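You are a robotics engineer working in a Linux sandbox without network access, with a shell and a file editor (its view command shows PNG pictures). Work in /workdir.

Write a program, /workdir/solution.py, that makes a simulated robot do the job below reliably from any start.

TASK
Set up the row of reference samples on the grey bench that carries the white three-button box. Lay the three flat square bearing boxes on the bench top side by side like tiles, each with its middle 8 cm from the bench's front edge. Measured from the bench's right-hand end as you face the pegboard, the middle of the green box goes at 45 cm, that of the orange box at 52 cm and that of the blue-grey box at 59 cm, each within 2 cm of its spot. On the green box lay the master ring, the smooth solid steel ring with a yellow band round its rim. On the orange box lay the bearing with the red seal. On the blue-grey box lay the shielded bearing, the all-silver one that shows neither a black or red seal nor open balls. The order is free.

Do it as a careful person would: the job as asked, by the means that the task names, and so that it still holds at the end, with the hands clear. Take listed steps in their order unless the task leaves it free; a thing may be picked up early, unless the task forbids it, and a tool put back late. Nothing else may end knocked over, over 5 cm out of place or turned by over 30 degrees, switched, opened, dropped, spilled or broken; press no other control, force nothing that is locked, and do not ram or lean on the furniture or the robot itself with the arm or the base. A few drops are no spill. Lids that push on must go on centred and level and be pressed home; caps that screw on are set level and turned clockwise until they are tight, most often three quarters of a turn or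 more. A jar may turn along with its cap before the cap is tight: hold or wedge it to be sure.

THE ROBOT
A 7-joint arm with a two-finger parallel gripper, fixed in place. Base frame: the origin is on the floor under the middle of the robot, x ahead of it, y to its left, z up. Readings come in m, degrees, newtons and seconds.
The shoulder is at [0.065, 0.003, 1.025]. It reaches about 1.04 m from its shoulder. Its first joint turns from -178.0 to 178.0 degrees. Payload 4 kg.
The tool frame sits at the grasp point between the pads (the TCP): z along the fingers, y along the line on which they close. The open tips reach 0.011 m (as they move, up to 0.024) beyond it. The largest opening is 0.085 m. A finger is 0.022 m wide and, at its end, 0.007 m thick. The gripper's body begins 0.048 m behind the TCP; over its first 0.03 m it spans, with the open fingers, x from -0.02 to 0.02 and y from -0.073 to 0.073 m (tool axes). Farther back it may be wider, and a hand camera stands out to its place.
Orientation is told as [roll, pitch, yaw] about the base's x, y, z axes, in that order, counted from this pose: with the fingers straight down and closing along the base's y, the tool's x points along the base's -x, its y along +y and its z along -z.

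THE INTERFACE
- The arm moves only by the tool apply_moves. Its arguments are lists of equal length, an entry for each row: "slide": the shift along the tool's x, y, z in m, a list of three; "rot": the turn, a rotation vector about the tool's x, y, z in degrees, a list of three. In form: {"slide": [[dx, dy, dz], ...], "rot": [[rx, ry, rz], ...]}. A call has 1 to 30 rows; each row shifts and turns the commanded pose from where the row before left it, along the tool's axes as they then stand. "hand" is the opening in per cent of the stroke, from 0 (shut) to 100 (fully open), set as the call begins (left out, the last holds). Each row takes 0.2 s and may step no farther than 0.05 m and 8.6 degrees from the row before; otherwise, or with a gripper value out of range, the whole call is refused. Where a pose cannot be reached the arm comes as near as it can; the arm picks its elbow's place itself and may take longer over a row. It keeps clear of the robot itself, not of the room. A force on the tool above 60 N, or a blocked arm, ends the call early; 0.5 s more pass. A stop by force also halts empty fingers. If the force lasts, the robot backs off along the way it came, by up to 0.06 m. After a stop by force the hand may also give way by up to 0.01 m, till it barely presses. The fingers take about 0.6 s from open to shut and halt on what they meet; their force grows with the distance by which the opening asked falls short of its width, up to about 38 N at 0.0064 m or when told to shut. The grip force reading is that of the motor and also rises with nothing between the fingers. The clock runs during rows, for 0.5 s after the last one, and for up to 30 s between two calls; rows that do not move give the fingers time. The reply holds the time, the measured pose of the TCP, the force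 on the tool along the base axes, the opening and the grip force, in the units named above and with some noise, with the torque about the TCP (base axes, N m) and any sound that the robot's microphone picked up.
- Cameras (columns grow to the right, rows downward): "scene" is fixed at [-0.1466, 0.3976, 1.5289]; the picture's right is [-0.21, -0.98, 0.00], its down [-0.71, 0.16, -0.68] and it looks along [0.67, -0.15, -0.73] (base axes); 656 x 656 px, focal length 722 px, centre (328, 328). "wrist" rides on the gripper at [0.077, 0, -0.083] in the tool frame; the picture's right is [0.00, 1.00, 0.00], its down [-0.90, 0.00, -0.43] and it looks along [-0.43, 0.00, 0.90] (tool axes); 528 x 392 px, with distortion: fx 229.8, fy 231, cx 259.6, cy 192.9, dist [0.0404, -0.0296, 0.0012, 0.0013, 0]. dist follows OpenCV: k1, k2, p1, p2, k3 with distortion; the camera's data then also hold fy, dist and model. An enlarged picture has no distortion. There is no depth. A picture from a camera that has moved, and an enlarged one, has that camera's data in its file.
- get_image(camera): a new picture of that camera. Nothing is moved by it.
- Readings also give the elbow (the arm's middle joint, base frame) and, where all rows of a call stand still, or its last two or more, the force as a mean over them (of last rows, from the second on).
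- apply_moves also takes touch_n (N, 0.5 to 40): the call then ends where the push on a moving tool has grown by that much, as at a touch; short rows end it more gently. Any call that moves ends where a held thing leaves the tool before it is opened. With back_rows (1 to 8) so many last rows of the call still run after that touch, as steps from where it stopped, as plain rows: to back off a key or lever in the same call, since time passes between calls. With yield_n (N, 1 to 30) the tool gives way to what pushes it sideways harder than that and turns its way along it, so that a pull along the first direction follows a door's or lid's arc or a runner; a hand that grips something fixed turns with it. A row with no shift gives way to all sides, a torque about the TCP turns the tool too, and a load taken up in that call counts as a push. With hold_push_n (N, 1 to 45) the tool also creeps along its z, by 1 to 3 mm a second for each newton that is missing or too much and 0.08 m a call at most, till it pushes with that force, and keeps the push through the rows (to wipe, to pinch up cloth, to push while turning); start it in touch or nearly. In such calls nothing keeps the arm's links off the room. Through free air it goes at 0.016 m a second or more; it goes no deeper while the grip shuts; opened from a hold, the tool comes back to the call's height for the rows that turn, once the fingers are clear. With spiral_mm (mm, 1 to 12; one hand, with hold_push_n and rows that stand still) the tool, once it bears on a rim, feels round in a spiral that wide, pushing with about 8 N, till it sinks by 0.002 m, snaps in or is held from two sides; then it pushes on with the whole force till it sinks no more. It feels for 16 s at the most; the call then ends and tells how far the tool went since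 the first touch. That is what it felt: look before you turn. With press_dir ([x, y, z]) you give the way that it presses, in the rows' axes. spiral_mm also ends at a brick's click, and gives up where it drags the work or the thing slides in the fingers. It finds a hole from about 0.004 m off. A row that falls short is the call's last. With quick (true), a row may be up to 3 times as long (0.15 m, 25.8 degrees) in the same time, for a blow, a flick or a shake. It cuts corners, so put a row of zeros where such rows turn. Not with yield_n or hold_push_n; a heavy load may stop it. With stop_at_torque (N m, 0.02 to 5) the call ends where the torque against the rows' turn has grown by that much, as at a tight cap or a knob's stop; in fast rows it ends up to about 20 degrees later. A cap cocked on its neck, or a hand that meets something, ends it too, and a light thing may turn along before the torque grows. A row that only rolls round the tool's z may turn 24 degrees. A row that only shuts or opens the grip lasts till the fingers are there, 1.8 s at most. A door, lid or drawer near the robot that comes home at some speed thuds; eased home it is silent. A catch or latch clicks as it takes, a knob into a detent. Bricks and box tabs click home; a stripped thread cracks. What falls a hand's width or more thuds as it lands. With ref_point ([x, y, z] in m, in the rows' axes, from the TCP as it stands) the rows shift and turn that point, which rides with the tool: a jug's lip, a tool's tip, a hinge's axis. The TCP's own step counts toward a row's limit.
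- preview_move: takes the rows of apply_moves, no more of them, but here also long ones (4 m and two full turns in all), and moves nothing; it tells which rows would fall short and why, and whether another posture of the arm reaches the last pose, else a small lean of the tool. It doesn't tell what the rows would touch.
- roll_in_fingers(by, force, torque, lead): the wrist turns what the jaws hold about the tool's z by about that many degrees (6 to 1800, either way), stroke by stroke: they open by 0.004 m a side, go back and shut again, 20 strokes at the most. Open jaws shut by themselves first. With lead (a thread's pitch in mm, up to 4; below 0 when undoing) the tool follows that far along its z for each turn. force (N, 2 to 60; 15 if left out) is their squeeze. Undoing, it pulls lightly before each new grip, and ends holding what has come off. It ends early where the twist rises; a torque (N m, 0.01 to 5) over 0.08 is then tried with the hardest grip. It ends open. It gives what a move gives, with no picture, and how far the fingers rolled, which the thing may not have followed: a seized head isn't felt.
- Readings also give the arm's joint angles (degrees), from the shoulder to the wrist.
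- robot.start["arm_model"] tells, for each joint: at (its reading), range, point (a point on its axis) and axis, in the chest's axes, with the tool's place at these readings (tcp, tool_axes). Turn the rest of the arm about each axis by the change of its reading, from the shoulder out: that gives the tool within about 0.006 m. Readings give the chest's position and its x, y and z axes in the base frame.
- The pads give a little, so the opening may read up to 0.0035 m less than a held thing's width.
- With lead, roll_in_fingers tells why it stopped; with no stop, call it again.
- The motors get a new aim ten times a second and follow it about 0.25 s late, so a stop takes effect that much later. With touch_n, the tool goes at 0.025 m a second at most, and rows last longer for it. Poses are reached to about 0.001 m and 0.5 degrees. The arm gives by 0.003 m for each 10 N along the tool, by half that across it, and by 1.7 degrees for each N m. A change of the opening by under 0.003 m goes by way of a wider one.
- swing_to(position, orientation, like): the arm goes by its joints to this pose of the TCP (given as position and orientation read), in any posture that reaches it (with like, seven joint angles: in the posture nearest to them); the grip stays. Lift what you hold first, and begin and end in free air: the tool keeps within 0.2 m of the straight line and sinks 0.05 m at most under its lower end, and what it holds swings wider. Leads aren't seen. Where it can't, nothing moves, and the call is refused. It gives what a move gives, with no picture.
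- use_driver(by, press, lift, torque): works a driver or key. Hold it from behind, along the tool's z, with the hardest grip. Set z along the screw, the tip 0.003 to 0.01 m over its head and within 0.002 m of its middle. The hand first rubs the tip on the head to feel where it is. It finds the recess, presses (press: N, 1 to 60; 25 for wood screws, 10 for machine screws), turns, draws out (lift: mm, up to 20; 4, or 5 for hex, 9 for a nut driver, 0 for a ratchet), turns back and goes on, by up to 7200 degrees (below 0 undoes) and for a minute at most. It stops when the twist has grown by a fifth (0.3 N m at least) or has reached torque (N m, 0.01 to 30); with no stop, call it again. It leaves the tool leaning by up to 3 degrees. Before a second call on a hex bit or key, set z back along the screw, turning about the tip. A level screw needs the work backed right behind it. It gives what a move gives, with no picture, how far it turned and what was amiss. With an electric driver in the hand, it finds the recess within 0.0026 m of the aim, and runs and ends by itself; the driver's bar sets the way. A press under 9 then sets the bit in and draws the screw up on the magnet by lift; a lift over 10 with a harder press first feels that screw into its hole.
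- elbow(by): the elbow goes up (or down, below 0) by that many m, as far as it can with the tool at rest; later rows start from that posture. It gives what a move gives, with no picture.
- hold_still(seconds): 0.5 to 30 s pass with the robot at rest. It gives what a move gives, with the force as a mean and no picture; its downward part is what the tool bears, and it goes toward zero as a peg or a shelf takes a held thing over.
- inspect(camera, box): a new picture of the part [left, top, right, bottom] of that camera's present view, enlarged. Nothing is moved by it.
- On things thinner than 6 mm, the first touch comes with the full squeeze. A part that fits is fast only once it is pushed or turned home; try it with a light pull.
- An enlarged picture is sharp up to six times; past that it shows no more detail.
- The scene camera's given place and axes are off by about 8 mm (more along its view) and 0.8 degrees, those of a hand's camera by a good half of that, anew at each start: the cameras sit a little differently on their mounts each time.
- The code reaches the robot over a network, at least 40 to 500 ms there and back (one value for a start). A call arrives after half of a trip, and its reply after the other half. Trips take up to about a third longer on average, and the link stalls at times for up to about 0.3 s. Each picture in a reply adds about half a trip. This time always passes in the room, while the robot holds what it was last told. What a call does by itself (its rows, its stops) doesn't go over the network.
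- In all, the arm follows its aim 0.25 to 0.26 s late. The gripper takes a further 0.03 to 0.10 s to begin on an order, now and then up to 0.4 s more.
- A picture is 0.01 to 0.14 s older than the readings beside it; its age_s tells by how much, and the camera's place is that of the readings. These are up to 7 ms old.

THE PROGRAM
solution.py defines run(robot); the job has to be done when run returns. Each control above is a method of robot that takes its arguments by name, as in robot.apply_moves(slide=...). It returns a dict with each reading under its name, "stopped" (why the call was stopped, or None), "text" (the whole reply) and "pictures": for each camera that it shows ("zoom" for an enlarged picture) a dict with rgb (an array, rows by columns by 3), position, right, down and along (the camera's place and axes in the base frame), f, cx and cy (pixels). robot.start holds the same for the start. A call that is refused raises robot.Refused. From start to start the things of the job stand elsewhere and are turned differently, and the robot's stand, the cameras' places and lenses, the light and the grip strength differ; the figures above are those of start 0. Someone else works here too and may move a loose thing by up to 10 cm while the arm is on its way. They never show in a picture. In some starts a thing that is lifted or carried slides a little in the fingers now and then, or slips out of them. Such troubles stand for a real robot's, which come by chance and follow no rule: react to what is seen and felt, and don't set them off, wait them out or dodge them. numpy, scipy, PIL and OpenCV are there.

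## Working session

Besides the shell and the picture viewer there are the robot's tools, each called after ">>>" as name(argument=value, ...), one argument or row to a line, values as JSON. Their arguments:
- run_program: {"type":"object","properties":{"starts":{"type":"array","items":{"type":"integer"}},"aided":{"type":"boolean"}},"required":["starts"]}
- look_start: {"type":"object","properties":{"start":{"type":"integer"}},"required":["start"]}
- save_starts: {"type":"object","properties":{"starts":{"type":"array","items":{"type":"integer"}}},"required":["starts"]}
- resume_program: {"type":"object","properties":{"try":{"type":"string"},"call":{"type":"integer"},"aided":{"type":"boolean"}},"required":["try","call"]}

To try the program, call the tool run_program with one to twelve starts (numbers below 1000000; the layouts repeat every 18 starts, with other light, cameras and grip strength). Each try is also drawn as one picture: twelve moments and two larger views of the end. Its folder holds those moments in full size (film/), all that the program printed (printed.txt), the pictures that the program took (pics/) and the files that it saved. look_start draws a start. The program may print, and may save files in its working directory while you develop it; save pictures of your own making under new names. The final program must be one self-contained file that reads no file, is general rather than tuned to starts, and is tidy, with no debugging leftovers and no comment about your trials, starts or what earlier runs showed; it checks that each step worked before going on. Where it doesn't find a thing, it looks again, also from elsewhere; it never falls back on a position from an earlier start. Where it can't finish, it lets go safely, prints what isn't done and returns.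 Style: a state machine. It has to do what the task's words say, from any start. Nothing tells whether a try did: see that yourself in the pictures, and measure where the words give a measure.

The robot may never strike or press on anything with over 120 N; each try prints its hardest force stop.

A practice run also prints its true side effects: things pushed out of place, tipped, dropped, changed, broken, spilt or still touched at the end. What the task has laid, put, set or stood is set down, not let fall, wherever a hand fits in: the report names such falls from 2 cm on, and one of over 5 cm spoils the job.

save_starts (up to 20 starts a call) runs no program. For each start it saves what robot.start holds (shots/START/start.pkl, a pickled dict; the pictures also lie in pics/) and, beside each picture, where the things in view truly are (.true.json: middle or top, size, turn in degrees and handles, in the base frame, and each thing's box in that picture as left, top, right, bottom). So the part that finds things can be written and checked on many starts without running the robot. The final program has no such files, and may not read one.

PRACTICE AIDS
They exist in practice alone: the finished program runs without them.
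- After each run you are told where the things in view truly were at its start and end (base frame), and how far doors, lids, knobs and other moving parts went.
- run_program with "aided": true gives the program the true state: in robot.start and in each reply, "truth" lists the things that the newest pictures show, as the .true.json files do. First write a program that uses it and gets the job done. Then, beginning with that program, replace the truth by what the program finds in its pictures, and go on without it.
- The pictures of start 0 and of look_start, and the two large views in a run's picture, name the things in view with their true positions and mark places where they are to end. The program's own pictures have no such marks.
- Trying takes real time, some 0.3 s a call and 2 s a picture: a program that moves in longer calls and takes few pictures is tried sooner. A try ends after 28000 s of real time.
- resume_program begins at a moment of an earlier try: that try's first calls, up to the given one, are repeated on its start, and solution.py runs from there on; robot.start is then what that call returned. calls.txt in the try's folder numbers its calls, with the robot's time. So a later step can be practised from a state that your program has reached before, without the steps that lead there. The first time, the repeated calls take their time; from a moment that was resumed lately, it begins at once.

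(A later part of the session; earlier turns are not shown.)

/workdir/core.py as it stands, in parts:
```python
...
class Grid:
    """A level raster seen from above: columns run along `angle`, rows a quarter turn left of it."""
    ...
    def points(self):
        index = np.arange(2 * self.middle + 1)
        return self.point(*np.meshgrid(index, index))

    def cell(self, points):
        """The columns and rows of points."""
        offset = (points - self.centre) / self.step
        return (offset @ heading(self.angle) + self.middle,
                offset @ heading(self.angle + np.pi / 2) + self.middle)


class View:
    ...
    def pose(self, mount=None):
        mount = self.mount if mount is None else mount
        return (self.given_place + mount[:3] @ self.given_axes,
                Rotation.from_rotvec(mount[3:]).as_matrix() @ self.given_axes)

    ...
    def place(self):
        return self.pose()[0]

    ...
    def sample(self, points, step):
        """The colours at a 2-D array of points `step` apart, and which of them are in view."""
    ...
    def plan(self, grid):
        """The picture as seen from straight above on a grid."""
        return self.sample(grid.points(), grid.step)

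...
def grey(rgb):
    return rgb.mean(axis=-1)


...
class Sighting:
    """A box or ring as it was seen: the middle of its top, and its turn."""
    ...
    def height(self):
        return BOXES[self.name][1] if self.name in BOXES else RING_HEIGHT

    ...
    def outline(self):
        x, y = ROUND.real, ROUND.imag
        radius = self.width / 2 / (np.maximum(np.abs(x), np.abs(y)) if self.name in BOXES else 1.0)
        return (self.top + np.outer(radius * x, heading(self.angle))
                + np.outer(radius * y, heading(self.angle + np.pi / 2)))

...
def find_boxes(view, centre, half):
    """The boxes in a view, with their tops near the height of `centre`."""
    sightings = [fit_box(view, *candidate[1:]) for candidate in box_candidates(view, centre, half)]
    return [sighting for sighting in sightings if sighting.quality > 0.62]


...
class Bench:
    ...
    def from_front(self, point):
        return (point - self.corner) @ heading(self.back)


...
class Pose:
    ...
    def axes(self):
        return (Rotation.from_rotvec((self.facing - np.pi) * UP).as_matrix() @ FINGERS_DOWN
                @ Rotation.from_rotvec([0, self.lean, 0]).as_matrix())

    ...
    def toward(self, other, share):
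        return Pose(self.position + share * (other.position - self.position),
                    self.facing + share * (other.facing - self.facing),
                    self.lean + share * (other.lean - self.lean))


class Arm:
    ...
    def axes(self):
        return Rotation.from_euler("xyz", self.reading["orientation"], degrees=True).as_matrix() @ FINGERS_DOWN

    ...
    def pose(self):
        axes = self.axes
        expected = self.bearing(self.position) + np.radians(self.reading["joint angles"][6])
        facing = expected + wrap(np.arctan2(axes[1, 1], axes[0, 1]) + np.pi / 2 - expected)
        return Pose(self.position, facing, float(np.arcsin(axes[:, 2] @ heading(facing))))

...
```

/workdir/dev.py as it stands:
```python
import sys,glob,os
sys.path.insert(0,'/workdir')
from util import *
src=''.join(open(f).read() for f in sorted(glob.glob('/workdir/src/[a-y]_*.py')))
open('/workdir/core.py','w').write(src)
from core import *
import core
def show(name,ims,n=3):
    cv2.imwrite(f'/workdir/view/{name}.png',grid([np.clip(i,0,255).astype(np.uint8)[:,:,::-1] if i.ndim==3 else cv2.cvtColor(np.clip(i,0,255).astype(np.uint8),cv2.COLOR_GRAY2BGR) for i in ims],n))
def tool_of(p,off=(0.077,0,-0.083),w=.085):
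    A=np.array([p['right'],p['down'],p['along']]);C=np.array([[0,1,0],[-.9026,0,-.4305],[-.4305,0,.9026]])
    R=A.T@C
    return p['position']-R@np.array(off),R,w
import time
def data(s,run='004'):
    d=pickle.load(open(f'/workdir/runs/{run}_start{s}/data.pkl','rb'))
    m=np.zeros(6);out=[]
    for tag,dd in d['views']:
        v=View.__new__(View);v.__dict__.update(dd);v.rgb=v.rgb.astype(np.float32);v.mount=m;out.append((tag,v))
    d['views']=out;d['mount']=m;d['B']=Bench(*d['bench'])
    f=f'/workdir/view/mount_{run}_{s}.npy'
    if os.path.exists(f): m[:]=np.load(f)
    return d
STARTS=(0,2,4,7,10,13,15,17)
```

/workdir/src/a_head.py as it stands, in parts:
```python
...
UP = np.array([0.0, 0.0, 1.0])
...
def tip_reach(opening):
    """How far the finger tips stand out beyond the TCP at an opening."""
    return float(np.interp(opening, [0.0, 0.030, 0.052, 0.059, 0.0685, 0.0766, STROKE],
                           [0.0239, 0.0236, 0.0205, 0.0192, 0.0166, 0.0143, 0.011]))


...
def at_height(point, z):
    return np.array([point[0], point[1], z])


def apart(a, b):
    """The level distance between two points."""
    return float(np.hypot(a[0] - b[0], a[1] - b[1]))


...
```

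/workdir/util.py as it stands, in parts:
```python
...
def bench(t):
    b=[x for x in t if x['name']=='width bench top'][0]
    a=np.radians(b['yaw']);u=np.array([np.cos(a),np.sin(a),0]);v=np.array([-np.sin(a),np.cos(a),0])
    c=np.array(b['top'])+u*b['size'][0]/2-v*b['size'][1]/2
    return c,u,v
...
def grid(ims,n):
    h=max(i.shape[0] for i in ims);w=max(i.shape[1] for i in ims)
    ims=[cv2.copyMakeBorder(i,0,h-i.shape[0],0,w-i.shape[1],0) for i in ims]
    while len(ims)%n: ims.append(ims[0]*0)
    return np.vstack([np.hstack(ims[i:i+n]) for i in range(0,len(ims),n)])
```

```bash
cd /workdir && cat > src/f_room.py <<'EOF'
# ---------------------------------------------------------------------------------- obstacles

class Surroundings:
    """What else stands on the bench: the tall blue machines and the low black parts."""

    def __init__(self, bench, centre, views):
        self.bench = bench
        self.grid = Grid(at_height(centre, bench.corner[2] + 0.004), 0.55, 0.002, bench.back)
        self.points = self.grid.points()
        self.tall = self._machines(views)
        self.dark = np.zeros((2,) + self.tall.shape, bool)
        self.looked = np.zeros(self.tall.shape, bool)

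    def _machines(self, views):
        """Where the views show a large blue body and none of them shows the bench."""
        blue_seen, bench_seen = np.zeros((2,) + self.points.shape[:2], bool)
        for view in views:
            rgb, seen = view.sample(self.points + 0.03 * UP, self.grid.step)
            rgb = cv2.GaussianBlur(rgb / np.median(rgb[seen], axis=0), (0, 0), 1.5)
            blue = ndimage.binary_opening(seen & (rgb[..., 2] > 2 * rgb[..., 0] + 0.1), np.ones((13, 13)))
            labels, count = ndimage.label(blue)
            body = np.zeros(blue.shape, np.uint8)
            for label in range(1, count + 1):
                cells = np.argwhere(labels == label)[:, ::-1].astype(np.int32)
                if len(cells) * self.grid.step ** 2 > 0.005:
                    cv2.fillConvexPoly(body, cv2.convexHull(cells), 1)
            blue_seen |= body > 0
            bench_seen |= seen & (body == 0) & (grey(rgb) > 0.35) & (rgb[..., 2] < 1.4 * rgb[..., 0])
        tall = ndimage.binary_opening(blue_seen & ~bench_seen, np.ones((9, 9)))
        return ndimage.binary_dilation(tall, np.ones((9, 9)))

    def note(self, view):
        """Keeps, for each place, whether it was dark at the last two looks."""
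        rgb, seen = view.plan(self.grid)
        seen &= np.linalg.norm(self.points - view.place, axis=-1) < 1.6 * (view.place[2] - self.grid.centre[2])
        seen &= self.bench.from_front(self.points) > 0.01
        if seen.any():
            brightness = rgb.max(axis=-1)
            dark = brightness < 0.36 * np.percentile(brightness[seen], 60)
            self.dark[:, seen] = np.where(self.looked, self.dark[1], dark)[seen], dark[seen]
            self.looked |= seen

    def heights(self, things, without):
        """How high each place is built up, with one of the things taken away."""
        dark = ndimage.binary_opening(self.dark.all(axis=0), np.ones((2, 2))) & ~self.tall
        outside = [thing.outside(self.points) for thing in things]
        for distance in outside:
            dark &= distance > 0.005
        labels, count = ndimage.label(ndimage.binary_fill_holes(ndimage.binary_closing(dark, iterations=2)))
        sizes = np.sqrt(np.bincount(labels.ravel(), minlength=count + 1)) * self.grid.step
        heights = np.where((labels > 0) & (sizes[labels] > 0.006), np.minimum(1.1 * sizes[labels], 0.065), 0.0)
        for thing, distance in zip(things, outside):
            if thing is not without:
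                heights[distance < 0] = np.maximum(heights[distance < 0], thing.top[2] - self.bench.corner[2])
        return np.where(self.tall, 1.0, heights)


def hand_discs(opening):
    """Level discs (x, y, z, radius) in the tool's axes that cover the hand's lower outline."""
    inner, tip = opening / 2, tip_reach(opening)
    half = [(x, inner + 0.004, tip, 0.0055) for x in (-0.007, 0, 0.007)]
    half += [(0, inner + 0.006, tip - 0.02, 0.012), (0, inner + 0.015, tip - 0.04, 0.018),
             (0, 0.055, -0.048, 0.024), (0, 0.055, -0.09, 0.024), (0, 0.02, -0.048, 0.022),
             (-0.04, 0.005, -0.09, 0.026), (0.082, 0.003, -0.07, 0.028), (0.082, 0.003, -0.1, 0.028),
             (0.06, 0.028, -0.15, 0.034), (0.06, 0.028, -0.18, 0.034)]
    half += [(0, 0, z, 0.052) for z in (-0.12, -0.18, -0.24, -0.3)]
    return np.vstack([half, np.multiply(half, [1, -1, 1, 1])])


class Clearance:
    """Tells how far the hand and its load keep from whatever rises to their own height."""
    LEVELS = np.arange(0.0, 0.09, 0.004)

    def __init__(self, surroundings, things, without=None):
        self.grid, self.floor = surroundings.grid, surroundings.bench.corner[2]
        heights = surroundings.heights(things, without)
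        self.distances = self.grid.step * (np.array([
            cv2.distanceTransform((heights <= level).astype(np.uint8), cv2.DIST_L2, 5) for level in self.LEVELS]) - 0.5)

    def at(self, points):
        columns, rows = (np.clip(np.rint(index).astype(int), 0, 2 * self.grid.middle) for index in self.grid.cell(points))
        levels = np.maximum(np.searchsorted(self.LEVELS, points[..., 2] - self.floor) - 1, 0)
        return self.distances[levels, rows, columns]

    def of(self, pose, discs, headroom=0.004):
        return float((self.at(pose.position + discs[:, :3] @ pose.axes.T - headroom * UP) - discs[:, 3]).min())

    def along(self, poses, discs, headroom=0.008):
        gaps = []
        for start, end in zip(poses, poses[1:]):
            steps = max(apart(start.position, end.position) / 0.012, abs(end.facing - start.facing) / 0.12,
                        abs(end.lean - start.lean) / 0.06)
            gaps += [self.of(start.toward(end, share), discs, headroom) for share in np.linspace(0, 1, int(steps) + 2)]
        return min(gaps)


EOF
cat > t10.py <<'EOF'
from dev import *
ims=[]
for s in STARTS:
    d=data(s);B=d['B']
    R={k.split()[0].replace('width','master'):v for k,v in d['rings'].items()}
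    V=[v for t,v in d['views'] if t in('high','low')]
    c=at_height(np.mean(d['boxes'],0),.8)
    t0=time.time()
    S=Surroundings(B,c,V[:3]);t1=time.time()
    for v in V[:6]: S.note(v)
    t2=time.time()
    things=[Sighting(n,p+[0,0,.008]) for n,p in R.items()]+list({b.name:b for v in V[3:6] for b in find_boxes(v,at_height(c,.822),.25)}.values())
    t3=time.time();C=Clearance(S,things);t4=time.time()
    print(s,np.round([t1-t0,t2-t1,t4-t3],2))
    H=S.heights(things,None)
    im=V[0].plan(S.grid)[0].copy()
    for lo,col in((.001,(0,255,0)),(.024,(255,255,0)),(.05,(255,0,0)),(.5,(255,0,255))):
        m=H>lo;im[m&~ndimage.binary_erosion(m)]=col
    ims.append(np.rot90(im[::-1],1)[90:400,20:531])
show('maps',ims,2)
EOF
python t10.py
```

```text
0 [0.32 0.4  0.19]
2 [0.31 0.33 0.16]
4 [0.29 0.36 0.16]
7 [0.27 0.33 0.16]
10 [0.29 0.35 0.14]
13 [0.28 0.33 0.13]
15 [0.3  0.32 0.15]
17 [0.28 0.33 0.13]
```

View /workdir/view/maps.png

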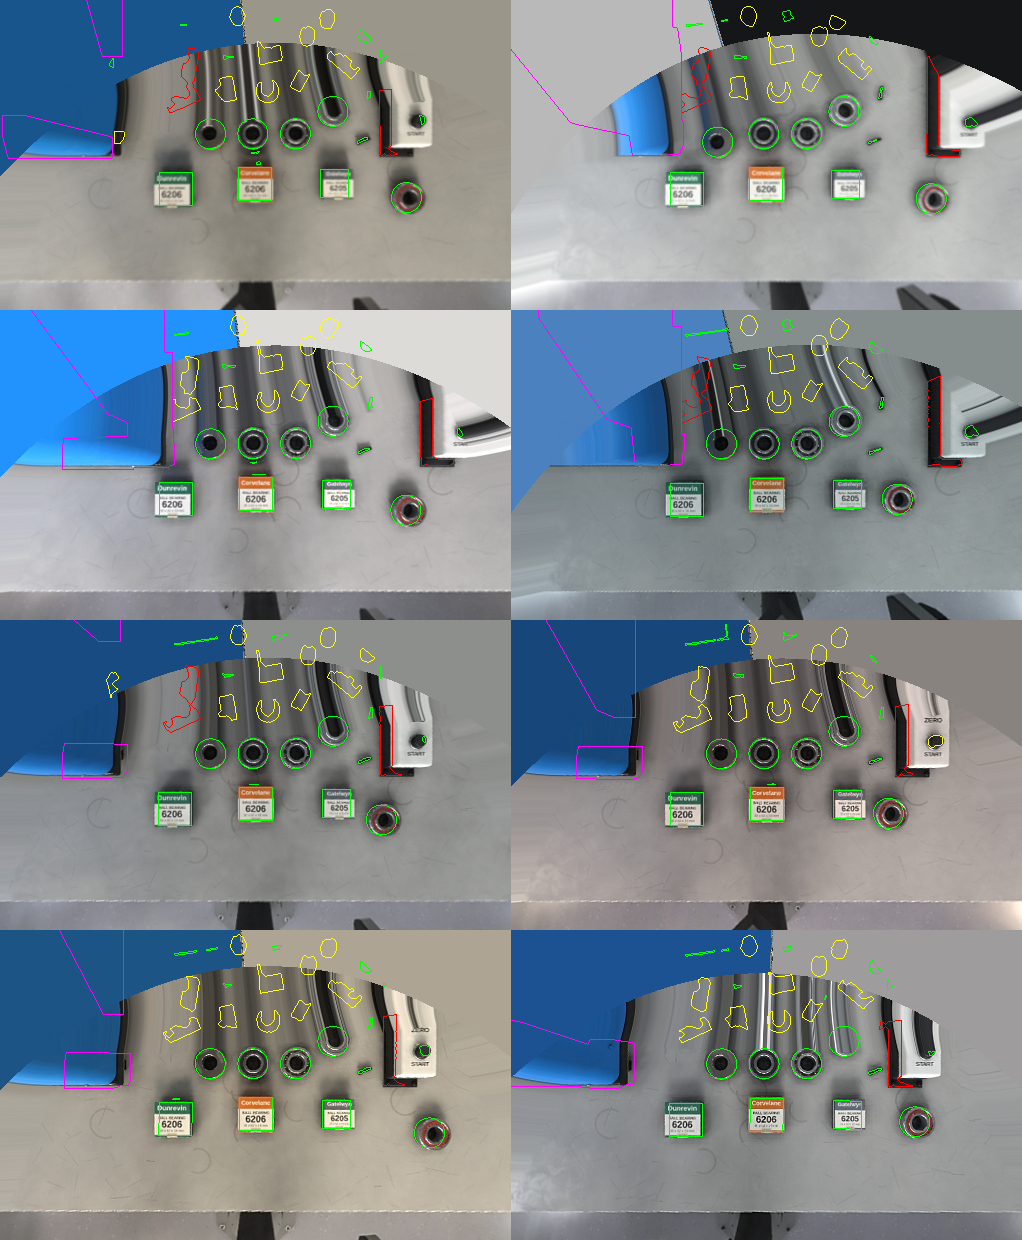

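```bash
cd /workdir && cat > t11.py <<'EOF'
from dev import *
ims=[]
for s in (0,10,4):
    d=data(s)
    ims+=[v.rgb for t,v in d['views'][:3]]
show('high',ims,3)
EOF
python t11.py
```

```text
(no output)
```

View /workdir/view/high.png

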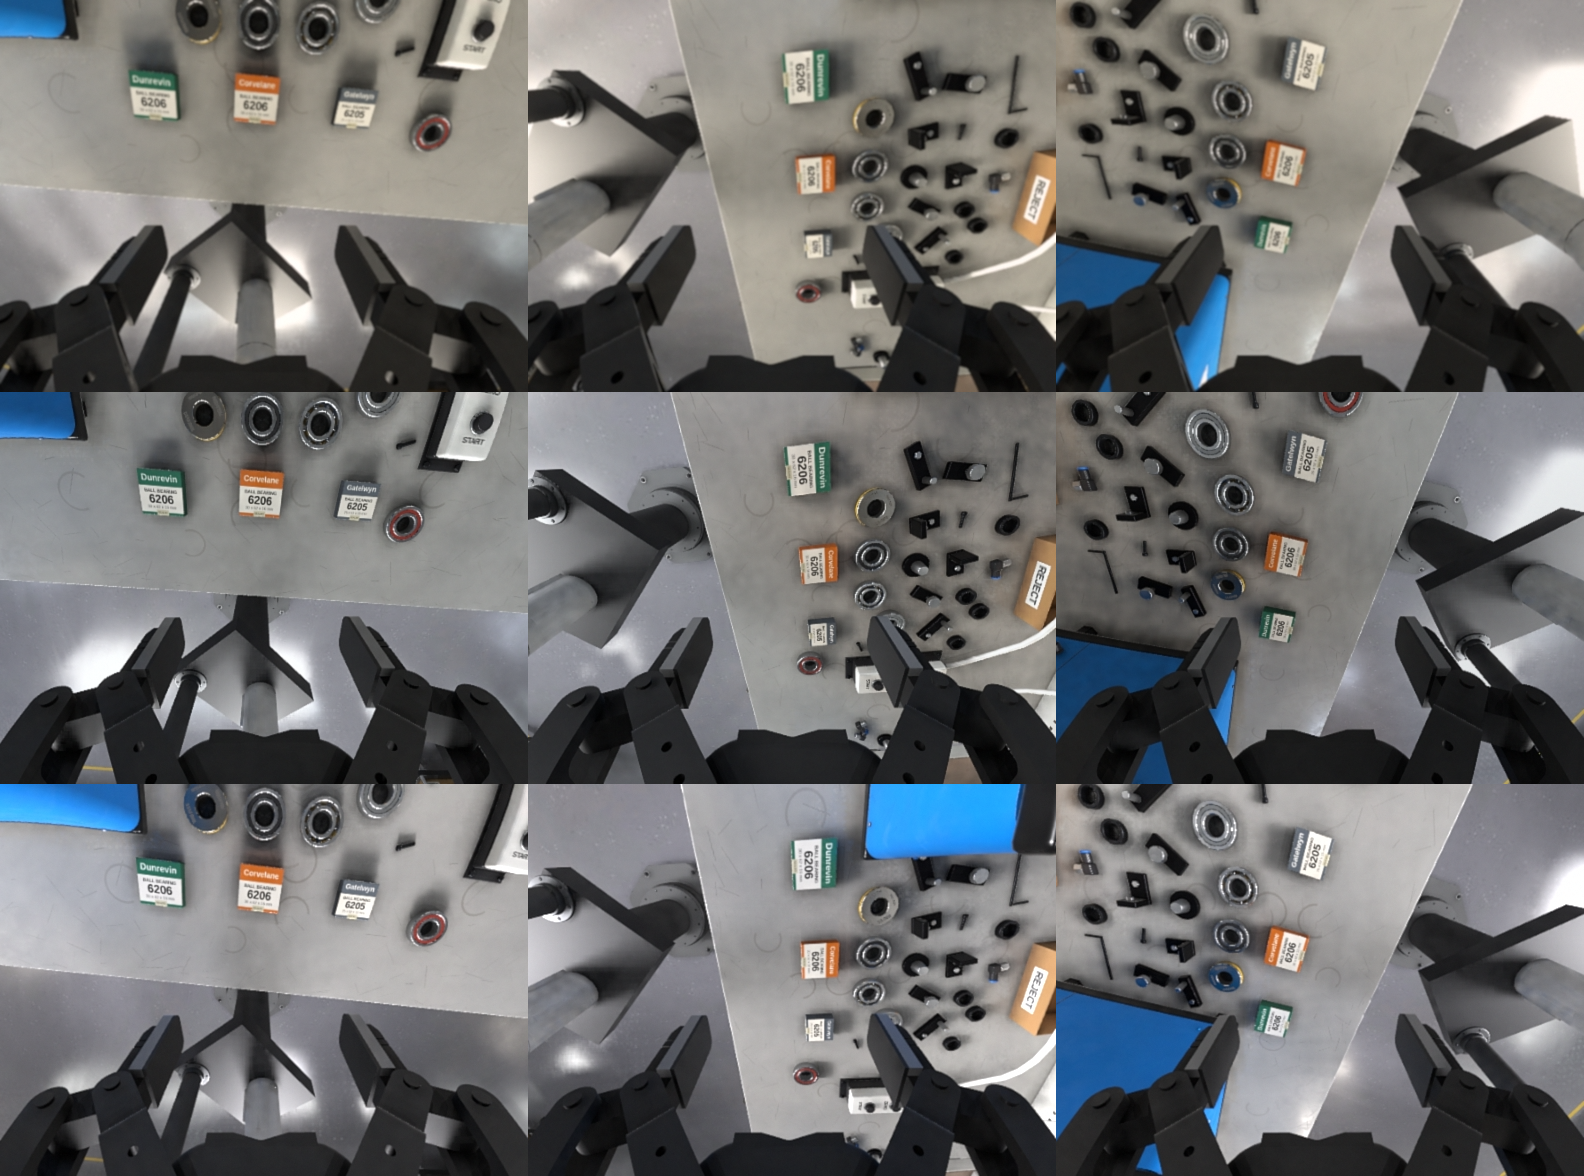

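```bash
cd /workdir && python - <<'EOF'
s=open('src/f_room.py').read()
i=s.index('class Surroundings');j=s.index('def hand_discs')
s=s[:i]+'''def hulls(mask, bridge):
    """Numbers the filled convex outlines of a mask's blobs; blobs `bridge` cells apart are one."""
    labels, _ = ndimage.label(ndimage.maximum_filter(mask, bridge + 1))
    labels, filled = labels * mask, np.zeros(mask.shape, np.int32)
    for label, window in enumerate(ndimage.find_objects(labels), 1):
        cells = np.argwhere(labels[window] == label) + [window[0].start, window[1].start]
        cv2.fillConvexPoly(filled, cv2.convexHull(cells[:, ::-1].astype(np.int32)), label)
    return filled


class Surroundings:
    """What else stands on the bench: the tall blue machines and the low black parts."""

    def __init__(self, bench, centre, views):
        self.bench = bench
        self.grid = Grid(at_height(centre, bench.corner[2] + 0.004), 0.55, 0.002, bench.back)
        self.points = self.grid.points()
        self.tall = self._machines(views)
        self.dark = np.zeros((2,) + self.tall.shape, bool)
        self.looked = np.zeros(self.tall.shape, bool)
        for view in views:
            self.note(view)

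    def _machines(self, views):
        """Where the views show a large blue body and none of them shows the bench."""
        blue_seen, bench_seen = np.zeros((2,) + self.points.shape[:2], bool)
        for view in views:
            rgb, seen = view.sample(self.points + 0.03 * UP, self.grid.step)
            rgb = cv2.GaussianBlur(rgb / np.median(rgb[seen], axis=0), (0, 0), 1.5)
            blue = ndimage.binary_opening(seen & (rgb[..., 2] > 2 * rgb[..., 0] + 0.1), np.ones((15, 15)))
            body = hulls(blue, 40) > 0
            blue_seen |= body
            bench_seen |= seen & ~body & (grey(rgb) > 0.35) & (rgb[..., 2] < 1.4 * rgb[..., 0])
        tall = hulls(ndimage.binary_opening(blue_seen & ~bench_seen, np.ones((9, 9))), 120) > 0
        return ndimage.maximum_filter(tall, 9)

    def note(self, view):
        """Keeps, for each place, whether it was dark at the last two looks."""
        rgb, seen = view.plan(self.grid)
        seen &= np.linalg.norm(self.points - view.place, axis=-1) < 1.6 * (view.place[2] - self.grid.centre[2])
        seen &= self.bench.from_front(self.points) > 0.01
        if seen.any():
            brightness = rgb.max(axis=-1)
            dark = brightness < 0.36 * np.percentile(brightness[seen], 60)
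            self.dark[:, seen] = np.where(self.looked, self.dark[1], dark)[seen], dark[seen]
            self.looked |= seen

    def heights(self, things, ignored):
        """How high each place is built up; a black part counts as about as high as it is wide."""
        dark = self.dark.all(axis=0) & ~self.tall
        outside = [thing.outside(self.points) for thing in things]
        for distance in outside:
            dark &= distance > 0.009
        parts = hulls(ndimage.binary_opening(dark, np.ones((2, 2))), 2)
        sizes = np.sqrt(np.bincount(parts.ravel()))[parts] * self.grid.step
        heights = np.where((parts > 0) & (sizes > 0.008), np.minimum(sizes, 0.065), 0.0)
        for thing, distance in zip(things, outside):
            if thing.name not in ignored:
                heights[distance < 0] = np.maximum(heights[distance < 0], thing.top[2] - self.bench.corner[2])
        return np.where(self.tall, 1.0, heights)


'''+s[j:]
s=s.replace("def __init__(self, surroundings, things, without=None):","def __init__(self, surroundings, things, ignored=()):").replace("surroundings.heights(things, without)","surroundings.heights(things, ignored)")
open('src/f_room.py','w').write(s)
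s=open('t10.py').read()
s=s.replace("S.heights(things,None)","S.heights(things,())").replace("for v in V[:6]: S.note(v)","for v in V[3:6]: S.note(v)").replace("im=V[0].plan(S.grid)[0].copy()","im,sn=V[1].plan(S.grid);i2,s2=V[2].plan(S.grid);im=np.where(s2[...,None],i2,np.where(sn[...,None],im,0)).astype(np.float32)")
open('t10.py','w').write(s)
EOF
python t10.py >/dev/null
```

```text
(no output)
```

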